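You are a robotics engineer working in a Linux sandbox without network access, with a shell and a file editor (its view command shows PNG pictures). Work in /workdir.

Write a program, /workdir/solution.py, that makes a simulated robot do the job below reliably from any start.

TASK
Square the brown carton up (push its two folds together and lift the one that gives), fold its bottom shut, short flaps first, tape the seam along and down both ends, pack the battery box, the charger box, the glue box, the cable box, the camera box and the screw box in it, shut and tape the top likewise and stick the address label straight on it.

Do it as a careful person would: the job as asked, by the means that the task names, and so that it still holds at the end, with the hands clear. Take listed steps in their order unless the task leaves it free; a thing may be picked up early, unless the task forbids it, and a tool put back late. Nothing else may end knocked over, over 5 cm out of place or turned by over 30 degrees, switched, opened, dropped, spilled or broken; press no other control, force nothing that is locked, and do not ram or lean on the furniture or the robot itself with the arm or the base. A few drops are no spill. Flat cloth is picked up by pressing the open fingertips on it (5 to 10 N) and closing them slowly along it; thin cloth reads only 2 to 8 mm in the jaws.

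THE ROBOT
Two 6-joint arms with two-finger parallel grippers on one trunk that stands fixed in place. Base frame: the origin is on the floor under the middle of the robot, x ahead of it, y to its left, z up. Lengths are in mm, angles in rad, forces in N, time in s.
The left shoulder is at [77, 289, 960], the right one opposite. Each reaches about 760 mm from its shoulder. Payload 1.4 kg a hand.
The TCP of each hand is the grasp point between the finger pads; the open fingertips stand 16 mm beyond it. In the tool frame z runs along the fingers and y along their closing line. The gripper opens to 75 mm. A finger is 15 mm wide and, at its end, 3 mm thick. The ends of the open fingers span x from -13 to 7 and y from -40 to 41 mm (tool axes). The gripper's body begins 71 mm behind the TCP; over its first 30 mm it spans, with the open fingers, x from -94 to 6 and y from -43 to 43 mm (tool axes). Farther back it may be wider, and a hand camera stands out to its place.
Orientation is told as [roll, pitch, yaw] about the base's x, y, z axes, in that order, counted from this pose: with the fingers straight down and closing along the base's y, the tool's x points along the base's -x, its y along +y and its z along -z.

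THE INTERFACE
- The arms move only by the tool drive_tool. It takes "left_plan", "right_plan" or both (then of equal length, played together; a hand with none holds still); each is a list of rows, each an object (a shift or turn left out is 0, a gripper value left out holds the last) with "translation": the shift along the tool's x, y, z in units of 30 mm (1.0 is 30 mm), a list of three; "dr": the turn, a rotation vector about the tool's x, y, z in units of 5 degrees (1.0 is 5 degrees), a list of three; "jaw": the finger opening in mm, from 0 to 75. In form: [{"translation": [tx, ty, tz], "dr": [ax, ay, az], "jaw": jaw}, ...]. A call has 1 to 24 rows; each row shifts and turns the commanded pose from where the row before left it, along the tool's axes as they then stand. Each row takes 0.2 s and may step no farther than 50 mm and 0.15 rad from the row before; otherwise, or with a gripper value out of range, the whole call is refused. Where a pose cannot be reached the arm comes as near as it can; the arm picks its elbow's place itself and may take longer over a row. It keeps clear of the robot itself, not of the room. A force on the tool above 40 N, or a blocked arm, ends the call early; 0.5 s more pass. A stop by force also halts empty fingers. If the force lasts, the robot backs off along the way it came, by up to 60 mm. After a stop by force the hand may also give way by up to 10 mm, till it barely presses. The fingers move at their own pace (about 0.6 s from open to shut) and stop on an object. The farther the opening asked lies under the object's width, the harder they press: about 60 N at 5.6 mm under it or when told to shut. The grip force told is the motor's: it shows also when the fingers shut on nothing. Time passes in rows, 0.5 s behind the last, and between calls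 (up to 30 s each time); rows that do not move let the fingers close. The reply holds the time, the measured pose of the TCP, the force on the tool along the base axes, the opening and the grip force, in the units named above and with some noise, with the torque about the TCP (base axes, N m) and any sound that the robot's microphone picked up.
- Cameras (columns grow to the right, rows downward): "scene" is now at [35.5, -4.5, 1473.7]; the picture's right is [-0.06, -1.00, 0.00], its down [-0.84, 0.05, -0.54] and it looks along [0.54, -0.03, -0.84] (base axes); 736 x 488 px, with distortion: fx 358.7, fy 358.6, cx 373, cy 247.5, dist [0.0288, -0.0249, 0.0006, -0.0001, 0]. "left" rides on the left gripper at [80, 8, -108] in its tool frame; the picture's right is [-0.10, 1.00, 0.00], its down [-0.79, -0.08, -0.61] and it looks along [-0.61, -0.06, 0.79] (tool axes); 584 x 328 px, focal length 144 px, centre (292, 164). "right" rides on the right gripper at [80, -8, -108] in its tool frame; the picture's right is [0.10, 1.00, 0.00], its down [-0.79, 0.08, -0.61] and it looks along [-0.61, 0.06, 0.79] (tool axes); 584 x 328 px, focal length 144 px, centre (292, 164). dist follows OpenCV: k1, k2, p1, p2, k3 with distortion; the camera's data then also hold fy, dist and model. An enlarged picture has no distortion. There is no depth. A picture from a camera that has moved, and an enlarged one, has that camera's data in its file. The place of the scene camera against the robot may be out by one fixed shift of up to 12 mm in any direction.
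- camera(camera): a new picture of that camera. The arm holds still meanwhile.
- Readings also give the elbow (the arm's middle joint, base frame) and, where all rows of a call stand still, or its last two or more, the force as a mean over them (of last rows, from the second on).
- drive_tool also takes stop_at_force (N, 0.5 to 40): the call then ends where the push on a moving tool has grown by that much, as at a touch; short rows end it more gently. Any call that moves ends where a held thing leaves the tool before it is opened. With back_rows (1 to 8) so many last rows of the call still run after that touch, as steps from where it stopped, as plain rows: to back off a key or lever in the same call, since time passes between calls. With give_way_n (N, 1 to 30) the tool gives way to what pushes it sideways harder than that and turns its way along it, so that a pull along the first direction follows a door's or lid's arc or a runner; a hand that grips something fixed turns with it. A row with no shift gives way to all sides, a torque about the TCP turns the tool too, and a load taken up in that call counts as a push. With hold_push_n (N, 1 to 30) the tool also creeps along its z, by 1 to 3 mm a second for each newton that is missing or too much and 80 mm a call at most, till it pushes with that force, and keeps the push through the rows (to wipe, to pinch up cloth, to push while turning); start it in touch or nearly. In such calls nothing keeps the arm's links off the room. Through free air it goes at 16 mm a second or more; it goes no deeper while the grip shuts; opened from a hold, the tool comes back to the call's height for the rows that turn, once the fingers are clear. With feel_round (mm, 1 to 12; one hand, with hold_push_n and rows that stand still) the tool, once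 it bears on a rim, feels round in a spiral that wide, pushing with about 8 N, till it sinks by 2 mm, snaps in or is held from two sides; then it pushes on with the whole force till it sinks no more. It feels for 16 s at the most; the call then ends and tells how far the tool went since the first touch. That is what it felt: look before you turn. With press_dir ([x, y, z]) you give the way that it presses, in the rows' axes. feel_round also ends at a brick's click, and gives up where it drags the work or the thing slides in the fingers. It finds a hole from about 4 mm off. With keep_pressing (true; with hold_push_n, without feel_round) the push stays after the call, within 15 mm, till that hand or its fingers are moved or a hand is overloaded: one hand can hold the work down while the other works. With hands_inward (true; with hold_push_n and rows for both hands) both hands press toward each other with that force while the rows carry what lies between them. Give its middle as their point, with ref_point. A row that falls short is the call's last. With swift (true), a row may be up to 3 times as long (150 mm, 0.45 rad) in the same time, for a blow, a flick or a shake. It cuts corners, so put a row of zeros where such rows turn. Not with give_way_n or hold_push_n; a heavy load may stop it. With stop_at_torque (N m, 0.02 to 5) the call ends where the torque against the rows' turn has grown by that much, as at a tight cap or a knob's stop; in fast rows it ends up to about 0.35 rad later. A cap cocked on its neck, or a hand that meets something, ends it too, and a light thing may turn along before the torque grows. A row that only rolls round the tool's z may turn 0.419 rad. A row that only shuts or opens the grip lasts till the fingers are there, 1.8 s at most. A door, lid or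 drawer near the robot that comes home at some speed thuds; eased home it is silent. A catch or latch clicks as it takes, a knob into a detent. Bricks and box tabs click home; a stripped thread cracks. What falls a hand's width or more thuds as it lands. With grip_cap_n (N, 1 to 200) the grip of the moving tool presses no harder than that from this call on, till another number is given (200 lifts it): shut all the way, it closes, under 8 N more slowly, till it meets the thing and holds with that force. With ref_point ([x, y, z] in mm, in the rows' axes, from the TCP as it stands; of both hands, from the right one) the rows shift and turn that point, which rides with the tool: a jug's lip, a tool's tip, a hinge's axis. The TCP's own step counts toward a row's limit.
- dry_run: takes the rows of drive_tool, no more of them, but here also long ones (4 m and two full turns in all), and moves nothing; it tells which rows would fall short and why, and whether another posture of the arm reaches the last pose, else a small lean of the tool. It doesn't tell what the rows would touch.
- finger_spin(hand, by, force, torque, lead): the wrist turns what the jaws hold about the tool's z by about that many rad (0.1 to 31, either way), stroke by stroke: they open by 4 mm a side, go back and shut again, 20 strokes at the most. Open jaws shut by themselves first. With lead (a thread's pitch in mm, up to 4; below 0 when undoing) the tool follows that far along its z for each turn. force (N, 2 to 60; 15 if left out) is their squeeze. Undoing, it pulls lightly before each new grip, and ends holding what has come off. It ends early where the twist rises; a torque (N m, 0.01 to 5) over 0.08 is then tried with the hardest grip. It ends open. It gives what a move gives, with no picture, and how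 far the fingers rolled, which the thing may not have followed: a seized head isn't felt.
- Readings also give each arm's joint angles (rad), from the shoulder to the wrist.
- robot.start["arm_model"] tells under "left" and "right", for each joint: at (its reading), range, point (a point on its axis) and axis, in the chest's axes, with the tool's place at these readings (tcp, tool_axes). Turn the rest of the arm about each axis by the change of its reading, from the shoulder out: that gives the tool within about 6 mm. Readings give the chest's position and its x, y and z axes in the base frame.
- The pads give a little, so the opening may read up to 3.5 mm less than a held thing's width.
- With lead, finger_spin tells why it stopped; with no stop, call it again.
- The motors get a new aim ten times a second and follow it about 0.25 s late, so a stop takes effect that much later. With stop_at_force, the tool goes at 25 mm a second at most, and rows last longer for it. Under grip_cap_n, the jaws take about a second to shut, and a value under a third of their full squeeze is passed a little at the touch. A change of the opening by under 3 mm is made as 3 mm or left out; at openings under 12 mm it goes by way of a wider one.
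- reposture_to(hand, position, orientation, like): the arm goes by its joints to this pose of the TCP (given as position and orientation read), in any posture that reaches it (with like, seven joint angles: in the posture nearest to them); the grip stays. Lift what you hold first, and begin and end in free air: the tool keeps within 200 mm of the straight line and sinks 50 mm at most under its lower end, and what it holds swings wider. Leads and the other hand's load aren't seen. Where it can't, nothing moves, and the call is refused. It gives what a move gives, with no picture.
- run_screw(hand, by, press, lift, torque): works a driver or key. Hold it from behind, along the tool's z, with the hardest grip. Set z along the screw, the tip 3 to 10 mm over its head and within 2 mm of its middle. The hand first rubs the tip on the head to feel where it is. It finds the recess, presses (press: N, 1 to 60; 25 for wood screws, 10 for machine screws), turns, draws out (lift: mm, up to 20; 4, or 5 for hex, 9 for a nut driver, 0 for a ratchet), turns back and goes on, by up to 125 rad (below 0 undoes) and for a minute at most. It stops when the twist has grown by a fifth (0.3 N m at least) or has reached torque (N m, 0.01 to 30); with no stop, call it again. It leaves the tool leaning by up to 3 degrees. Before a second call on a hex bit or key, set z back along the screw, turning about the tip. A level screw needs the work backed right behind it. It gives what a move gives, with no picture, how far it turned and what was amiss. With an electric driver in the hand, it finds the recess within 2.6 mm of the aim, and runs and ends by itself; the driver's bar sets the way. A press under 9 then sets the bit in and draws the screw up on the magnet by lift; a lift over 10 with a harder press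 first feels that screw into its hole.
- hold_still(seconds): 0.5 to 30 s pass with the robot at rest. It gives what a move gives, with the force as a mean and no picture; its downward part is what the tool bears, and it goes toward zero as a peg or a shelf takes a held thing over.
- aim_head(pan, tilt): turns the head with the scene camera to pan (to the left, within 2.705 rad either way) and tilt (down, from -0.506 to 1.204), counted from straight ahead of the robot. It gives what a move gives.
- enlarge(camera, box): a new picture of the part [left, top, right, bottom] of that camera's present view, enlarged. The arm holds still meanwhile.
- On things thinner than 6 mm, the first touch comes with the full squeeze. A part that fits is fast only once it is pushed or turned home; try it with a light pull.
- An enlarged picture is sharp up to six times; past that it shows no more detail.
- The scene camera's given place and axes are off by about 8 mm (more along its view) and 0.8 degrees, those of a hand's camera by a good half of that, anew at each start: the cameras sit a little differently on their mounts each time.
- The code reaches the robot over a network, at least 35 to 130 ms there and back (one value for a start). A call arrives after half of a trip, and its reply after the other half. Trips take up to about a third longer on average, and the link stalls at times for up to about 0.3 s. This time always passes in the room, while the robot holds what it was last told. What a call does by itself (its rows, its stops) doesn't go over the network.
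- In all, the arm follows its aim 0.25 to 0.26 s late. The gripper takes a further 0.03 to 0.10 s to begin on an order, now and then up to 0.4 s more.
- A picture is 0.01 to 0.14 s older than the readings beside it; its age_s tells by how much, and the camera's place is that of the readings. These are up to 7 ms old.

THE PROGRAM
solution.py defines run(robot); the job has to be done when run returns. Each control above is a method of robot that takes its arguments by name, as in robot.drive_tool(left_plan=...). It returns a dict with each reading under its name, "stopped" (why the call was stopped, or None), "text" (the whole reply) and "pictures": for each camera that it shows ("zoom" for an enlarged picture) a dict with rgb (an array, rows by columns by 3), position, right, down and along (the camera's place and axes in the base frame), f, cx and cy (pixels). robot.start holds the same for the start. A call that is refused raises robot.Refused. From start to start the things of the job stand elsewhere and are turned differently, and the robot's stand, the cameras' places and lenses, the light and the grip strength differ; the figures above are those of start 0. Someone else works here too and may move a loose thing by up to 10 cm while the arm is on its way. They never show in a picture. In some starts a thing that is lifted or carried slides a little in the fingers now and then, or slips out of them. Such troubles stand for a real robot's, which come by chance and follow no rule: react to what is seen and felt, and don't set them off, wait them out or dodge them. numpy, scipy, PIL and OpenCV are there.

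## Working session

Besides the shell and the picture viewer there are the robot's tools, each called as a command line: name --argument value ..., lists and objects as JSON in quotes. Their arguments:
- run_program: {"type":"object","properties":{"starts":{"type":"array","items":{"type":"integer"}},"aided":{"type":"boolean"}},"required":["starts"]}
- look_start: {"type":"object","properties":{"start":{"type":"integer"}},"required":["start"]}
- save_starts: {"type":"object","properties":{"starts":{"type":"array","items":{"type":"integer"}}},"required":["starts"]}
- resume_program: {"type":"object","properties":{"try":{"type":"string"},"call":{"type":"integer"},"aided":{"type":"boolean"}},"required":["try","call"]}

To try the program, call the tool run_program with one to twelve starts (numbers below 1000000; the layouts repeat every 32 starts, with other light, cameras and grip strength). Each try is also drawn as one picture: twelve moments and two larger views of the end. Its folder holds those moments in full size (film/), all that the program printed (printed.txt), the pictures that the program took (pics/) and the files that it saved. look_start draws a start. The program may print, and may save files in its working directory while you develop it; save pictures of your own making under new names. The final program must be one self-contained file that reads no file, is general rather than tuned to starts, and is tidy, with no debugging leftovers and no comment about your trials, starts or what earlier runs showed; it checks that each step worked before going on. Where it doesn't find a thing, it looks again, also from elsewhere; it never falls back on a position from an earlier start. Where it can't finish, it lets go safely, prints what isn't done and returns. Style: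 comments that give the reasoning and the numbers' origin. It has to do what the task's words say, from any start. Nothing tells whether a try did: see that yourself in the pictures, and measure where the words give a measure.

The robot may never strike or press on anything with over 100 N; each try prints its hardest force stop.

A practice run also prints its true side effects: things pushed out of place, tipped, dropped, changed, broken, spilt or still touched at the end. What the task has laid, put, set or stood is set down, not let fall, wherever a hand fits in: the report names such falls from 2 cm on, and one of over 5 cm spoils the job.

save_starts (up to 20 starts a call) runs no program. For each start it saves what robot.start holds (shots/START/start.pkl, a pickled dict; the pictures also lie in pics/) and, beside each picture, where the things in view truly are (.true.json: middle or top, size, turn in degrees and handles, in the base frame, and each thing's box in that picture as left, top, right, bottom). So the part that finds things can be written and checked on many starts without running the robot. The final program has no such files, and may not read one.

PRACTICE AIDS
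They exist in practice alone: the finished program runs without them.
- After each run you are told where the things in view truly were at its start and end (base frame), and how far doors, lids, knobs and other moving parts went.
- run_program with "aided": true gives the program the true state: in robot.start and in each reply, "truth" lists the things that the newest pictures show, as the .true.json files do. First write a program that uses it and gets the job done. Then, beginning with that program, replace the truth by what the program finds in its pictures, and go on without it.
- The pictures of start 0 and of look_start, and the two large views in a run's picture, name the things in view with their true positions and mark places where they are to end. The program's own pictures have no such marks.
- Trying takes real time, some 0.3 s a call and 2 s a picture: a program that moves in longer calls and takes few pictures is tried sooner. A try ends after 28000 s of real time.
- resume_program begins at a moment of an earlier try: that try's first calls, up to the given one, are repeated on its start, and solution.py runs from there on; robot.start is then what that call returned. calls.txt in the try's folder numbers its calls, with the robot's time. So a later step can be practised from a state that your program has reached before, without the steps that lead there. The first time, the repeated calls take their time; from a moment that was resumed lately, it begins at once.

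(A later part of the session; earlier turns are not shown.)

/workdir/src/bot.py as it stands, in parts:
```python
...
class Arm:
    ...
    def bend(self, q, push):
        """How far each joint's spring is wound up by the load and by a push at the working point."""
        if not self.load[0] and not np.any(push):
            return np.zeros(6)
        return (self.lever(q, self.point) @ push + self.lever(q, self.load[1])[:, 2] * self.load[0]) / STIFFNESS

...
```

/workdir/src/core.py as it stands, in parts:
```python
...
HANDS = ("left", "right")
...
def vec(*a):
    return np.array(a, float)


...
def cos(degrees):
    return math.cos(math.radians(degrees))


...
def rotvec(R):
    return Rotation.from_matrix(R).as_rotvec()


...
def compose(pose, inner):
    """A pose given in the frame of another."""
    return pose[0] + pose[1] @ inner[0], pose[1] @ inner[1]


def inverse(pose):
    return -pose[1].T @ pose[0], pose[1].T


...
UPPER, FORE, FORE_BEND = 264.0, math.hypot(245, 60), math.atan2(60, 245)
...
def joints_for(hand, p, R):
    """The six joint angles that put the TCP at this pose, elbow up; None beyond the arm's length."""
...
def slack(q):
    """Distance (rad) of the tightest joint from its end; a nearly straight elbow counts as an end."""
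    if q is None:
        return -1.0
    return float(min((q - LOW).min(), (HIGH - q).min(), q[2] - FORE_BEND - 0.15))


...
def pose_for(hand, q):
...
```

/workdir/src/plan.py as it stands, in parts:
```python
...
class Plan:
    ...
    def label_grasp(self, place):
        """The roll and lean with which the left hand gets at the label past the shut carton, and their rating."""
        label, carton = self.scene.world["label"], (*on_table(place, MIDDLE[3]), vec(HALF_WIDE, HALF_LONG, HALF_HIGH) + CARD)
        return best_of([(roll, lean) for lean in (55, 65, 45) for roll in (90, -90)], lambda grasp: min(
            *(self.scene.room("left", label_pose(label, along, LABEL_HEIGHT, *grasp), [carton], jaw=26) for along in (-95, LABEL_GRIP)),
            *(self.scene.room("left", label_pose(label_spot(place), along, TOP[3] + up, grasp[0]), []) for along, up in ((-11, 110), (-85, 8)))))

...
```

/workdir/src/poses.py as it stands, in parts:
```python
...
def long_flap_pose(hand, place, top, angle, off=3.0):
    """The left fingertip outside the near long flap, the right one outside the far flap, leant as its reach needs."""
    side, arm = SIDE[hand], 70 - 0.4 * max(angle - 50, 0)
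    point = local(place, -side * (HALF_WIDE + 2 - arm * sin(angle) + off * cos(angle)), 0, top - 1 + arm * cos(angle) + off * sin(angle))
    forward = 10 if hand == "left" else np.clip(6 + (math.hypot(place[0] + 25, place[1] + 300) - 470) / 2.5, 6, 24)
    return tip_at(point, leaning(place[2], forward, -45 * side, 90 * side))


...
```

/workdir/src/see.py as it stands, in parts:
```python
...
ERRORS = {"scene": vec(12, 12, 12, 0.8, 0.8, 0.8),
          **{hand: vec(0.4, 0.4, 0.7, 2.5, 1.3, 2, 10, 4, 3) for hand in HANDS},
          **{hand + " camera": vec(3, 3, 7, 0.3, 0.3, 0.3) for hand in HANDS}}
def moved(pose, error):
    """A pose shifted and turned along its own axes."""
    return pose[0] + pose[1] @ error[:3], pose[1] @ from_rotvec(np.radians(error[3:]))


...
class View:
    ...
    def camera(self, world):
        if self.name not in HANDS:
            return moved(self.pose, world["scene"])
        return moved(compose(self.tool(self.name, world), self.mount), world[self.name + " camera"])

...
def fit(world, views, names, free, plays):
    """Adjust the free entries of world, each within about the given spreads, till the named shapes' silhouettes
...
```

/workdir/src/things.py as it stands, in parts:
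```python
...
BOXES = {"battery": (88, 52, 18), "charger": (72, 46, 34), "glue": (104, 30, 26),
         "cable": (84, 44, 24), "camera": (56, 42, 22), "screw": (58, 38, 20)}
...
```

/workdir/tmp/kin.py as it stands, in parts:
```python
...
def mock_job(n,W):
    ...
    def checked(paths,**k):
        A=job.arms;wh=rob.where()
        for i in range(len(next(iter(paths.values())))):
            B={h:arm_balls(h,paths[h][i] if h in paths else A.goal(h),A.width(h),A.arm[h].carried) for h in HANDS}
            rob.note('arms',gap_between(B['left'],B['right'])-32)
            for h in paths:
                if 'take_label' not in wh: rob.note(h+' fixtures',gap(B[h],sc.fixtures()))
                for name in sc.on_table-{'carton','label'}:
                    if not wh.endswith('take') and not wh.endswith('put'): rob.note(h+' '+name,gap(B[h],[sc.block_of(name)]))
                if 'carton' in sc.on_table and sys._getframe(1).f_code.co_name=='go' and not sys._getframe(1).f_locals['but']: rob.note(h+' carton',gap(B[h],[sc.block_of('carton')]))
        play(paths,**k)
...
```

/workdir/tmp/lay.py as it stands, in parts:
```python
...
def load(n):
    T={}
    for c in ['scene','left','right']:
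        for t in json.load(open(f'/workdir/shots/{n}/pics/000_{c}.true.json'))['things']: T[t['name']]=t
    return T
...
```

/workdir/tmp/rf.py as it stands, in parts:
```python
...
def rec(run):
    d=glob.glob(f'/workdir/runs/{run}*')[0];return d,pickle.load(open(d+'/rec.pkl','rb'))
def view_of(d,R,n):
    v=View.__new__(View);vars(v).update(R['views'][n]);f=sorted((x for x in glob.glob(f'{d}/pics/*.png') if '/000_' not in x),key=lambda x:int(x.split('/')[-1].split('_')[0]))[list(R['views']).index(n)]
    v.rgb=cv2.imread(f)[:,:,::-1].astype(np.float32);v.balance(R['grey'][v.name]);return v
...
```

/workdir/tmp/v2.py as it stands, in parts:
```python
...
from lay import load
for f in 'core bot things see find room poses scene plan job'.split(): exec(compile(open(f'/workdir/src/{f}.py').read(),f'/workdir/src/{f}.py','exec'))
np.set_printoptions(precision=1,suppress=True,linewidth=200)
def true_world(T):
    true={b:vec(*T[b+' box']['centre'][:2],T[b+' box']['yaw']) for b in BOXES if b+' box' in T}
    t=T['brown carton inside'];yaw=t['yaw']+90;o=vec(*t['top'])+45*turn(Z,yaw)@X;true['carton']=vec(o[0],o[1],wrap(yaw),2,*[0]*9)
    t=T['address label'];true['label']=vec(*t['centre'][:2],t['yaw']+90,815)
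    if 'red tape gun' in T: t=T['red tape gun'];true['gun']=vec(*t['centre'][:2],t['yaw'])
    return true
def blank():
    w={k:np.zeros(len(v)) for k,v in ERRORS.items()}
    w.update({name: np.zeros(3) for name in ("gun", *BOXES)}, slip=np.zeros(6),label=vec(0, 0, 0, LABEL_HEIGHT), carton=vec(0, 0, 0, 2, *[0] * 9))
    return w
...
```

```bash
cd /workdir && cat > tmp/x.py <<'E'
__name__='x'
exec(open('/workdir/tmp/rf.py').read())
import copy
OUT={}
for n in (25,14,4):
  d,R=rec(f'063_start{n}');w0=R['world'];true=true_world(load(n));marks=['carton',*BOXES]
  print(n,'gauge',w0['carton'][:3]-true['carton'][:3],w0['left'],w0['right'])
  for h in HANDS:
    for k,vv in R['views'].items():
      if vv['name']!=h: continue
      v=view_of(d,R,k);key=h+' camera';keep=ERRORS.pop(key)
      best=max(((fit(t:={**w0,key:w0[key]+vec(0,0,0,a,0,0)},[v],marks,{key:vec(15,15,15,5,5,5)},(30,20,10,5,3)),t) for a in (0,-5,5)),key=lambda x:x[0])
      cam=v.camera(best[1]);p0,R0=v.camera(w0)
      t=best[1];t={**t,**true};t[key]=t[key].copy();sh=fit(t,[v],marks,{key:vec(15,15,15,3,3,3)},(30,20,10,5,3));ERRORS[key]=keep
      tool=compose(v.camera(t),inverse(moved(v.mount,w0[key])));q=joints_for(h,*tool);raw=pose_for(h,v.q[h])
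      tw=compose(cam,inverse(moved(v.mount,w0[key])));m=v.tool(h,w0)
      OUT[n,h,k]=(v.q[h],tool,sh)
      print(h[0],k,np.degrees(v.q[h]).round().astype(int),'%.2f'%best[0],'model miss',tw[0]-m[0],np.degrees(rotvec(tw[1]@m[1].T)),'| raw miss',tool[0]-raw[0],'dq',None if q is None else np.degrees(q-v.q[h]))
pickle.dump(OUT,open('/workdir/tmp/bend.pkl','wb'))
E
python3 tmp/x.py > tmp/x.txt; head -31 tmp/x.txt; tail -n +32 tmp/x.txt | awk '/gauge/ || $2>44'
```

```text
25 gauge [-11.   -1.9   0.2] [-0.2  0.2  0.2  4.3 -1.2 -0.9  8.6  0.5 -0.8] [-0.2  0.2  0.7  0.8 -0.6 -3.5  0.8 -1.6 -1.3]
l 8 [ 10  11 108  61  90 -10] 0.79 model miss [-2.8  0.3 -1.8] [-0.  -1.2  0.3] | raw miss [-2.9  4.  -0.3] dq [-1.1  2.2 -2.   3.  -0.9 -1.5]
l 10 [21 25 93 57 89 61] 0.89 model miss [-1.7  1.1 -1.1] [-0.  -0.8 -0.1] | raw miss [-2.3  8.5 -2.6] dq [-1.3  2.5 -2.8  4.  -0.8 -2.2]
l 12 [ 41  27  86  57  91 -64] 0.93 model miss [-1.3 -0.6 -1.1] [ 0.2 -0.4  0.3] | raw miss [ 1.4 12.7 -6.2] dq [-1.7  2.5 -2.6  4.3 -0.8 -2.2]
l 14 [ 50  37  75  45 117   5] 0.98 model miss [-3.3 -0.2 -1.6] [ 0.1 -0.7 -0. ] | raw miss [ 3.6 15.3 -8.7] dq [-1.7  1.8 -1.6  3.2 -1.1 -2.8]
l 16 [ 17  22  98  60  54 -36] 0.90 model miss [-1.9 -0.6 -2.1] [ 0.2 -1.  -0.2] | raw miss [ 0.5  4.6 -1.6] dq [-0.9  3.  -3.3  4.4 -0.5 -2.1]
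l 18 [ 35   7 144 -35  86 -92] 0.89 model miss [-0.5 -0.9  0.1] [ 0.2 -0.1  0.3] | raw miss [  8.5   4.5 -19.5] dq [-2.   3.1 -2.6  3.9 -2.3 -2.2]
l 20 [37 25 92 75 92 22] 0.81 model miss [-2.5 -1.7 -3.1] [-0.5 -1.3  0.3] | raw miss [1.  9.7 2.4] dq [-1.6  1.8 -1.9  3.2 -0.4 -1.9]
l 22 [ 17  14 117  18  56  19] 0.96 model miss [-2.3 -1.8 -1.8] [ 0.4 -0.5  0.1] | raw miss [ 0.1  4.6 -8.6] dq [-0.9  3.2 -3.1  4.4 -1.1 -2. ]
l 43 [29 36 84 40 90  0] 0.95 model miss [-2.5  0.4 -0.7] [ 0.1 -0.4  0. ] | raw miss [-1.4 11.1 -6.8] dq [-1.3  2.5 -3.1  4.5 -1.1 -2.2]
l 46 [29 45 64 51 90  0] 0.98 model miss [-2.6  0.6 -1.2] [ 0.2 -0.2  0. ] | raw miss [-1.1 11.2 -6.9] dq [-1.3  3.5 -5.1  5.9 -1.2 -2.1]
l 49 [29 50 54 56 90  0] 0.98 model miss [-1.8  1.  -0.7] [ 0.2 -0.4  0.1] | raw miss [-0.4 11.5 -6.3] dq [-1.3  4.1 -6.6  6.6 -1.1 -2.1]
l 52 [29 54 47 59 90  0] 0.98 model miss [-2.6  1.2 -1.6] [ 0.2 -0.4  0.1] | raw miss [-1.3 11.7 -7. ] dq [-1.2  4.7 -7.7  7.2 -1.  -1.9]
l 55 [29 57 41 62 90  0] 0.98 model miss [-3.4  1.6 -2.2] [ 0.3 -0.3  0.1] | raw miss [-2.4 12.2 -7.7] dq [-1.2  5.  -8.4  7.5 -0.9 -1.9]
l 58 [29 59 36 65 90  0] 0.98 model miss [-3.8  2.4 -2.1] [ 0.3 -0.3  0.1] | raw miss [-2.9 13.  -7.6] dq [-1.2  5.5 -9.5  8.1 -0.9 -2. ]
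l 61 [29 62 31 67 90  0] 0.98 model miss [-5.9  1.9 -2.6] [ 0.1 -0.6 -0. ] | raw miss [-4.4 12.2 -7.8] dq [ -1.1   5.9 -10.4   8.5  -1.   -1.9]
r 25 [ -5  10 109  62  89 -25] 0.93 model miss [-1.8  0.9 -2.9] [ 0.1 -0.9 -0.1] | raw miss [ 2.6  0.3 -7.4] dq [ 0.   1.4  0.1 -0.8 -0.8 -3.1]
r 27 [ 9 21 99 55 88 49] 0.88 model miss [-2.7 -0.1 -0.1] [-0.  -0.4 -0.2] | raw miss [-0.7 -2.3 -5. ] dq [-0.3  1.5 -0.9  0.5 -0.4 -3.3]
r 29 [ 31  17 101  53  89 -74] 0.90 model miss [-3.3 -0.  -0.1] [-0.4 -0.6 -0.5] | raw miss [ 2.6 -2.4 -7.7] dq [-0.3  1.   0.5 -0.6  0.3 -3.1]
r 31 [ 43  23  96  34 114  -2] 0.92 model miss [-4.  -1.2  2.1] [-0.2 -0.2 -0.5] | raw miss [ 4.4 -7.9 -4.5] dq [-1.   1.3 -1.1  1.3 -0.5 -3.8]
r 33 [  4  21  99  69  55 -52] 0.90 model miss [-2.3 -1.1  1.6] [-0.6 -0.7  0.4] | raw miss [ 4.3 -1.7 -3.1] dq [-0.1  1.4 -1.3  0.9  0.  -3.6]
r 35 [ 20  -2 152 -34  72 -99] 0.67 model miss [ 0.9 -2.2  1.3] [ 0.3  0.1 -0.1] | raw miss [ 6.3 -2.3 -7.5] dq [-1.2  2.6 -0.9 -0.4 -1.3 -3.6]
r 37 [ 26  15 105  71  94  11] 0.83 model miss [-0.6 -0.3 -3.1] [ 0.3 -1.1 -0.1] | raw miss [ 4.3 -4.6 -5.8] dq [-0.9  1.2 -0.  -0.9 -0.3 -4. ]
r 39 [  3  12 117  29  49   3] 0.92 model miss [-4.7  3.   0.3] [-0.4 -0.3  0. ] | raw miss [ 0.6  0.9 -6.3] dq [ 0.4  1.2 -0.4  0.1  0.  -2.8]
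r 66 [29 36 84 41 90  0] 0.90 model miss [-3.3 -0.6  2.4] [-0.5 -0.  -0.4] | raw miss [ 3.1 -6.5 -4.4] dq [-0.6  1.8 -2.2  2.2 -0.2 -3.6]
r 69 [29 45 65 50 90  0] 0.90 model miss [-2.6 -0.   1. ] [-0.3 -0.1 -0.3] | raw miss [ 3.5 -5.9 -5.3] dq [-0.5  2.2 -3.   2.5 -0.2 -3.5]
r 72 [29 51 54 56 90  0] 0.90 model miss [-2.   0.3  0.6] [-0.3  0.  -0.2] | raw miss [ 4.2 -5.7 -5.3] dq [-0.5  3.1 -4.6  3.4 -0.2 -3.5]
r 75 [29 54 47 59 90  0] 0.90 model miss [-1.7 -1.   0.3] [-0.3  0.2 -0.3] | raw miss [ 4.3 -6.9 -5.7] dq [-0.7  3.4 -5.3  3.8 -0.3 -3.5]
r 78 [29 57 41 62 90  0] 0.91 model miss [-1.9 -0.9  0.3] [-0.3  0.1 -0.3] | raw miss [ 4.5 -6.7 -5.7] dq [-0.6  4.2 -7.   4.6 -0.2 -3.5]
r 81 [29 60 35 65 90  0] 0.91 model miss [-2.5 -1.   0.7] [-0.3  0.1 -0.3] | raw miss [ 4.2 -6.9 -5.3] dq [ -0.6   5.7 -10.2   6.4  -0.2  -3.4]
r 84 [29 62 30 68 90  0] 0.91 model miss [-2.4 -1.2 -0. ] [-0.3  0.2 -0.3] | raw miss [ 4.1 -6.9 -5.7] dq None
14 gauge [-13.   -2.   -0.4] [-0.4  0.6  0.2  4.  -1.6 -0.6 11.  -0.2 -2.5] [-0.2 -0.1  0.8  3.5  0.7 -1.   4.2  0.8 -3.5]
l 46 [29 45 65 50 90  0] 0.97 model miss [-1.2  0.8  0.9] [ 0.1 -0.4  0.1] | raw miss [ 3.4 11.8 -9.3] dq [-1.8  4.7 -6.8  6.4 -1.6 -1.5]
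l 49 [29 50 54 56 90  0] 0.97 model miss [-2.9  0.1 -0.1] [ 0.1 -0.3 -0.1] | raw miss [  2.   11.5 -10.4] dq [-1.6  5.7 -8.6  7.5 -1.6 -1.5]
l 52 [29 54 47 59 90  0] 0.97 model miss [-2.6  0.7 -0.6] [ 0.  -0.4  0.1] | raw miss [  2.6  12.1 -11. ] dq [ -1.7   6.7 -10.7   8.4  -1.6  -1.3]
l 55 [29 57 41 62 90  0] 0.98 model miss [-3.2  1.  -0.5] [ 0.1 -0.4  0.2] | raw miss [  1.5  12.5 -10.6] dq [ -1.6   7.1 -11.7   8.8  -1.5  -1.3]
l 58 [29 60 34 66 90  0] 0.98 model miss [-5.   1.2 -1.9] [ 0.2 -0.3  0.1] | raw miss [  0.   12.7 -12. ] dq None
l 61 [29 62 30 68 90  0] 0.98 model miss [-7.1  2.1 -2.2] [ 0.3 -0.2  0. ] | raw miss [ -2.3  13.5 -12.5] dq None
r 66 [29 36 83 41 90  1] 0.89 model miss [-0.7  1.3  1. ] [-0.2  0.4  0.2] | raw miss [ 0.8 -8.5 -6.7] dq [-0.6  4.2 -6.   6.7  0.5 -1.9]
r 69 [29 46 64 50 90  1] 0.89 model miss [-2.   0.4  0.9] [-0.1  0.   0.1] | raw miss [-0.7 -9.1 -6.3] dq [-0.5  3.9 -5.9  6.3  0.8 -1.7]
r 72 [29 50 54 55 90  1] 0.87 model miss [-3.4 -0.7  0.8] [-0.2 -0.   0. ] | raw miss [-1.8 -9.7 -6.3] dq [-0.4  4.2 -6.9  6.9  0.9 -1.6]
r 75 [29 54 46 60 90  1] 0.85 model miss [-4.7 -0.1  1.4] [-0.1 -0.3 -0. ] | raw miss [-3.6 -9.2 -5.1] dq [-0.2  3.6 -6.   6.2  1.1 -1.4]
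r 78 [29 57 40 63 90  1] 0.86 model miss [-6.2 -1.   0.3] [-0.  -0.3  0.1] | raw miss [-4.5 -9.8 -6.3] dq [-0.2  4.1 -6.8  6.7  1.  -1.5]
r 81 [29 61 34 66 90  0] 0.85 model miss [-8.6 -2.2 -0.8] [ 0.2 -0.4 -0. ] | raw miss [ -6.8 -10.8  -7.1] dq [-0.2  2.4 -3.4  4.7  1.  -1.4]
r 84 [29 62 31 67 90  0] 0.86 model miss [-7.6 -1.7 -2.2] [-0.4  0.7 -0. ] | raw miss [ -7.1 -11.1  -7.7] dq [-0.3  4.9 -8.4  7.7  1.  -1.4]
4 gauge [-10.8  -2.7  -0.6] [-0.1  0.   0.5 -0.1 -1.5 -0.6 -1.1  1.2 -0. ] [-0.1  0.2  0.9  2.8  1.1 -3.1  6.8  0.7 -1.6]
l 46 [29 46 64 51 90  0] 0.92 model miss [-2.4 -1.  -1.3] [ 0.5 -0.6  0.1] | raw miss [ 0.9  1.6 -3.8] dq [-0.4  0.1  0.7 -0.8 -0.7 -0.5]
l 49 [29 51 54 56 90  0] 0.95 model miss [-2.6 -0.5 -1.8] [ 0.5 -0.4  0.1] | raw miss [ 1.   2.1 -4.4] dq [-0.4  0.3  0.5 -0.6 -0.7 -0.6]
l 52 [29 54 46 60 90  0] 0.96 model miss [-2.6 -0.8 -1.1] [ 0.5 -0.5  0.1] | raw miss [ 1.1  1.8 -3.8] dq [-0.4  0.1  0.6 -0.7 -0.7 -0.5]
l 55 [29 57 41 62 90  0] 0.95 model miss [-2.  -1.5 -1. ] [ 0.5 -0.5  0.1] | raw miss [ 1.7  1.2 -3.7] dq [-0.4  0.2  0.4 -0.7 -0.7 -0.5]
l 58 [29 60 35 65 90  0] 0.96 model miss [-2.  -1.3 -1.1] [ 0.5 -0.3  0.1] | raw miss [ 2.2  1.4 -3.8] dq [-0.4  0.9 -0.8  0.1 -0.8 -0.6]
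l 61 [29 62 30 68 90  0] 0.96 model miss [-1.8 -1.1 -1.3] [ 0.5 -0.3  0.2] | raw miss [ 2.5  1.7 -4. ] dq [-0.5  1.1 -1.3  0.3 -0.8 -0.5]
r 66 [29 36 83 41 90  0] 0.91 model miss [-0.2  1.   0.2] [-0.3  0.  -0.3] | raw miss [ 3.6 -9.2 -7.2] dq [-0.4  4.  -5.5  5.6  1.3 -3.6]
r 69 [29 46 63 51 90  0] 0.93 model miss [-1.9  0.3 -0.1] [-0.4  0.1 -0.4] | raw miss [ 2.1 -9.4 -7.7] dq [-0.3  4.6 -6.9  6.5  1.4 -3.5]
r 72 [29 51 54 56 90  0] 0.96 model miss [-2.4  1.1 -0.1] [-0.3  0.  -0.3] | raw miss [ 2.2 -8.1 -7.8] dq [-0.2  5.8 -9.4  7.8  1.4 -3.4]
r 75 [29 55 45 60 90  0] 0.96 model miss [-3.2  0.5 -0.4] [-0.3  0.1 -0.3] | raw miss [ 1.8 -8.5 -8.4] dq [ -0.2   7.5 -12.8   9.5   1.3  -3.5]
r 78 [29 57 41 62 90  0] 0.97 model miss [-4.   0.5 -0.6] [-0.3  0.2 -0.4] | raw miss [ 1.3 -8.6 -8.7] dq [ -0.2   8.9 -15.6  10.9   1.2  -3.5]
r 81 [29 60 34 66 90  0] 0.97 model miss [-5.8 -1.2 -1.5] [-0.5  0.2 -0.4] | raw miss [ -0.4 -10.1  -9.6] dq None
r 84 [29 63 28 69 90  0] 0.97 model miss [-9.3 -3.  -3. ] [-0.3  0.2 -0.3] | raw miss [ -3.6 -11.8 -11. ] dq None
```

```bash
cd /workdir
cat > tmp/ed.py <<'E'
def sub(f,a,b,n=1):
    s=open(f'/workdir/src/{f}.py').read();assert s.count(a)==n,(f,a,s.count(a));open(f'/workdir/src/{f}.py','w').write(s.replace(a,b))
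def between(f,a,b,new):
    s=open(f'/workdir/src/{f}.py').read();i=s.index(a);j=s.index(b,i+1);open(f'/workdir/src/{f}.py','w').write(s[:i]+new+s[j:])
E
python3 - <<'E'
exec(open('/workdir/tmp/ed.py').read())
sub('core','''    """Distance (rad) of the tightest joint from its end; a nearly straight elbow counts as an end."""''','''    """Distance (rad) of the tightest joint from its end. An elbow within 0.4 rad of straight counts as at its end:
    there the readings no longer tell where the hand is."""''')
sub('core','q[2] - FORE_BEND - 0.15','q[2] - FORE_BEND - 0.4')
sub('poses','''off * cos(angle)), 0, top - 1''','''off * cos(angle)), 20 * side, top - 1''')
sub('poses','place[1] + 300) - 470) / 2.5, 6, 24)','place[1] + 280) - 450) / 2.5, 6, 24)')
sub('plan','for lean in (55, 65, 45) for roll','for lean in (55, 65, 45, 75) for roll')
E
cat > tmp/mkworlds.py <<'E'
exec(open('/workdir/tmp/v2.py').read())
import glob
E_={0:(294,518),1:(336,473),2:(339,530),3:(216,371),4:(285,329),5:(237,320),6:(240,455),7:(339,500),8:(291,425),9:(210,476),10:(249,332),11:(246,488),12:(189,407),13:(240,323),14:(201,377),15:(336,485),16:(336,527),17:(285,464),18:(204,320),19:(237,533),20:(246,326),21:(195,428),22:(249,506),23:(258,383),24:(249,374),25:(288,464),26:(201,428),27:(189,452),28:(255,500),29:(195,461),30:(207,461),31:(237,422)}
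W=pickle.load(open('/workdir/tmp/worlds.pkl','rb'));real={20,7,26,19,18}
for f in sorted(glob.glob('/workdir/runs/*/rec.pkl')):
    R=pickle.load(open(f,'rb'));n=int(f.split('start')[1].split('/')[0])%32
    if 'world' in R: W[n]=R['world'];real.add(n)
for n in set(range(32))-real:
    w=blank();w.update(true_world(load(n)));near,left=E_[n];c=w['carton']
    w['table']=np.array([(near,left-1330),(near+620,left)]);w['board']=vec(near+485,left-680,0);w['gun']=vec(near+205,min(left-1040,c[1]-430),5);W[n]=w
pickle.dump(dict(sorted(W.items())),open('/workdir/tmp/worlds.pkl','wb'));print(sorted(real))
E
python3 tmp/mkworlds.py; sed -i "s/rob.note('arms',gap_between(B\['left'\],B\['right'\])-32)/rob.note('arms',gap_between(*(np.delete(B[h],range(len(B[h])-9-len(A.arm[h].carried),len(B[h])-9),0) for h in HANDS))-25)/" tmp/kin.py; export OMP_NUM_THREADS=1; time python3 -W ignore tmp/kin.py > tmp/kin.txt; cut -c1-200 tmp/kin.txt
```

```text
[4, 7, 14, 18, 19, 20, 25, 26]
0: near 294 tip [400. -50.   0.] tape [400. -80.  42.] pack [370. -35.   0.] sq [ 470. -140.    0.] {'put': 3} calls 53 pics 6 T 125 cpu 4 []
  FAILED make room: the cable lies out of reach in go>make_room>park
1: near 336 tip [415. -35.   0.] tape [415. -80.  42.] pack [400.  -5.   0.] sq [ 515. -100.    0.] {'put': 8, 'slide_flat': 1, 'carry': 8} calls 574 pics 81 T 1224 cpu 22 []
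2: near 339 tip [415. -35.   0.] tape [415. -80.  42.] pack [400.  -5.   0.] sq [ 515. -100.    0.] {'put': 8, 'slide_flat': 1, 'carry': 8} calls 574 pics 81 T 1225 cpu 22 []
3: near 216 tip [400. -50.   0.] tape [400. -80.  42.] pack [370. -35.   0.] sq [ 455. -240.   -8.] {'put': 12, 'slide_flat': 1, 'carry': 3} calls 273 pics 44 T 561 cpu 34 ['tape the bottom 20s']
  FAILED tape the bottom: the gun could not be picked up in go>tape>fetch
  right reach 0 make_room>park>take (make room)
  right reach 0 tape>fetch>park>take (tape the bottom)
4: near 282 tip [400. -50.   0.] tape [400. -80.  42.] pack [370. -35.   0.] sq [455. -80.   8.] {'put': 8, 'slide_flat': 2, 'carry': 8} calls 586 pics 82 T 1251 cpu 24 []
5: near 237 tip [385. -50.   0.] tape [400. -80.  42.] pack [370. -35.   0.] sq [ 440. -260.   -8.] {'put': 10, 'slide_flat': 1, 'carry': 9} calls 612 pics 88 T 1282 cpu 42 ['stick the label on 15s']
  right gun -12 square_up>square_once (square the carton up)
  right reach 0 square_up>square_once (square the carton up)
  right reach -1 tape>put (tape the top)
6: near 240 tip [400. -50.   0.] tape [400. -80.  42.] pack [370. -35.   0.] sq [470. -60.  -8.] {'put': 7, 'slide_flat': 1, 'carry': 8} calls 562 pics 79 T 1189 cpu 22 []
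7: near 339 tip [415. -35.   0.] tape [415. -80.  42.] pack [400.  -5.   0.] sq [515. -80.   0.] {'put': 7, 'slide_flat': 1, 'carry': 8} calls 561 pics 79 T 1199 cpu 22 []
8: near 291 tip [400. -50.   0.] tape [400. -80.  42.] pack [370. -35.   0.] sq [ 496.4 -172.    -9. ] {'put': 7, 'carry': 8} calls 550 pics 78 T 1173 cpu 22 []
9: near 210 tip [400. -50.   0.] tape [400. -80.  42.] pack [370. -35.   0.] sq [ 470. -120.    0.] {'put': 6, 'slide_flat': 1, 'carry': 8} calls 548 pics 77 T 1170 cpu 23 []
10: near 249 tip [385. -50.   0.] tape [400. -80.  42.] pack [370. -35.   0.] sq [ 440. -260.   -8.] {'put': 12, 'slide_flat': 1, 'carry': 3} calls 273 pics 44 T 563 cpu 39 ['tape the bottom 25s']
  FAILED tape the bottom: the gun could not be picked up in go>tape>fetch
  right gun -12 square_up>square_once (square the carton up)
  right reach 0 square_up>square_once (square the carton up)
11: near 246 tip [400. -50.   0.] tape [400. -80.  42.] pack [370. -35.   0.] sq [ 470. -160.    0.] {'put': 6, 'slide_flat': 1, 'carry': 8} calls 553 pics 77 T 1195 cpu 23 []
12: near 189 tip [385. -50.   0.] tape [400. -80.  42.] pack [370. -35.   0.] sq [ 470. -160.   -8.] {'put': 8, 'slide_flat': 1, 'carry': 8} calls 572 pics 81 T 1208 cpu 23 []
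13: near 240 tip [385. -50.   0.] tape [400. -80.  42.] pack [370. -35.   0.] sq [ 440. -260.   -8.] {'put': 5} calls 71 pics 9 T 148 cpu 7 []
  FAILED make room: the right hand cannot reach [ 240. -775.  824.] in go>make_room>park>g>put>go
14: near 183 tip [340.  -5.   0.] tape [400. -80.  42.] pack [340.  -5.   0.] sq [ 455. -220.   -8.] {'put': 9, 'slide_flat': 1, 'carry': 8} calls 578 pics 83 T 1230 cpu 40 ['stick the label on 16s']
15: near 336 tip [415. -35.   0.] tape [415. -80.  42.] pack [400.  -5.   0.] sq [ 515. -200.   -8.] {} calls 20 pics 0 T 68 cpu 3 []
  FAILED make room: the cable lies out of reach in go>make_room>park
16: near 336 tip [415. -35.   0.] tape [415. -80.  42.] pack [400.  -5.   0.] sq [515. -80.   0.] {'put': 7, 'slide_flat': 1, 'carry': 8} calls 561 pics 79 T 1199 cpu 22 []
17: near 285 tip [400. -50.   0.] tape [400. -80.  42.] pack [370. -35.   0.] sq [ 521.5 -121.6  -15. ] {'put': 7, 'carry': 8} calls 550 pics 78 T 1168 cpu 22 []
18: near 204 tip [355. -50.   0.] tape [400. -80.  42.] pack [355. -50.   0.] sq [ 455. -240.   -8.] {'put': 6} calls 83 pics 11 T 169 cpu 8 []
  FAILED make room: the right hand cannot reach [ 507. -775.  824.] in go>make_room>park>g>put>go
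19: near 234 tip [400. -50.   0.] tape [400. -80.  42.] pack [370. -35.   0.] sq [470. -60.   0.] {'put': 6, 'slide_flat': 1, 'carry': 8} calls 551 pics 77 T 1176 cpu 22 []
20: near 246 tip [400. -50.   0.] tape [400. -80.  42.] pack [370. -35.   0.] sq [440. -60.   8.] {'put': 10, 'slide_flat': 3, 'carry': 9} calls 637 pics 90 T 1345 cpu 34 []
  left stand -6 square_up>square_once>hold_ledge (square the carton up)
21: near 195 tip [355. -50.   0.] tape [400. -80.  42.] pack [355. -50.   0.] sq [ 455. -220.   -8.] {'put': 7, 'slide_flat': 1, 'carry': 8} calls 564 pics 79 T 1209 cpu 36 ['stick the label on 15s']
22: near 249 tip [400. -50.   0.] tape [400. -80.  42.] pack [370. -35.   0.] sq [470. -80.   8.] {'put': 6, 'slide_flat': 1, 'carry': 8} calls 549 pics 77 T 1175 cpu 21 []
23: near 258 tip [400. -50.   0.] tape [400. -80.  42.] pack [370. -35.   0.] sq [ 455. -240.   -8.] {'put': 12, 'slide_flat': 2, 'carry': 3} calls 285 pics 45 T 579 cpu 40 ['tape the bottom 25s']
  FAILED tape the bottom: the gun could not be picked up in go>tape>fetch
24: near 249 tip [385. -50.   0.] tape [400. -80.  42.] pack [370. -35.   0.] sq [ 455. -220.   -8.] {'put': 9, 'slide_flat': 1, 'carry': 8} calls 587 pics 83 T 1242 cpu 25 []
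25: near 282 tip [400. -50.   0.] tape [400. -80.  42.] pack [370. -35.   0.] sq [ 485. -120.    0.] {'put': 8, 'slide_flat': 1, 'carry': 8} calls 572 pics 81 T 1209 cpu 22 []
26: near 195 tip [340. -50.   0.] tape [400. -80.  42.] pack [340. -50.   0.] sq [ 455. -180.   -8.] {'put': 7, 'slide_flat': 1, 'carry': 7} calls 549 pics 76 T 1180 cpu 24 []
27: near 189 tip [400. -50.   0.] tape [400. -80.  42.] pack [370. -35.   0.] sq [ 470. -120.    0.] {'put': 7, 'slide_flat': 1, 'carry': 8} calls 562 pics 79 T 1199 cpu 23 []
28: near 255 tip [400. -50.   0.] tape [400. -80.  42.] pack [370. -35.   0.] sq [ 470. -120.    0.] {} calls 20 pics 0 T 69 cpu 3 []
  FAILED make room: the charger lies out of reach in go>make_room>park
29: near 195 tip [370. -50.   0.] tape [400. -80.  42.] pack [355. -50.   0.] sq [ 455. -180.   -8.] {'put': 5, 'slide_flat': 1, 'carry': 9} calls 555 pics 78 T 1193 cpu 39 ['stick the label on 17s']
30: near 207 tip [400. -50.   0.] tape [400. -80.  42.] pack [370. -35.   0.] sq [ 470. -120.    0.] {'put': 1} calls 31 pics 2 T 88 cpu 4 []
  FAILED make room: the left hand cannot reach [560. -26. 820.] in go>make_room>park>take>go
31: near 237 tip [385. -50.   0.] tape [400. -80.  42.] pack [370. -35.   0.] sq [ 455. -180.   -8.] {} calls 20 pics 0 T 69 cpu 4 []
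  FAILED make room: the charger lies out of reach in go>make_room>park
real	6m11.840s
user	11m50.740s
sys	0m1.540s
```

```bash
cd /workdir && wc -l src/*.py && cat mk.sh
```

```text
   204 src/bot.py
   154 src/core.py
    77 src/dbg.py
   119 src/dev.py
    83 src/find.py
   624 src/job.py
   194 src/plan.py
   161 src/poses.py
    82 src/room.py
   199 src/scene.py
   201 src/see.py
   101 src/things.py
  2199 total
#!/bin/bash
# mk.sh [extra files]: build solution.py from src (+ dev extras)
cd /workdir; ./build.sh src/core.py src/bot.py src/things.py src/see.py src/find.py src/room.py src/poses.py src/scene.py src/plan.py src/job.py "$@"
```

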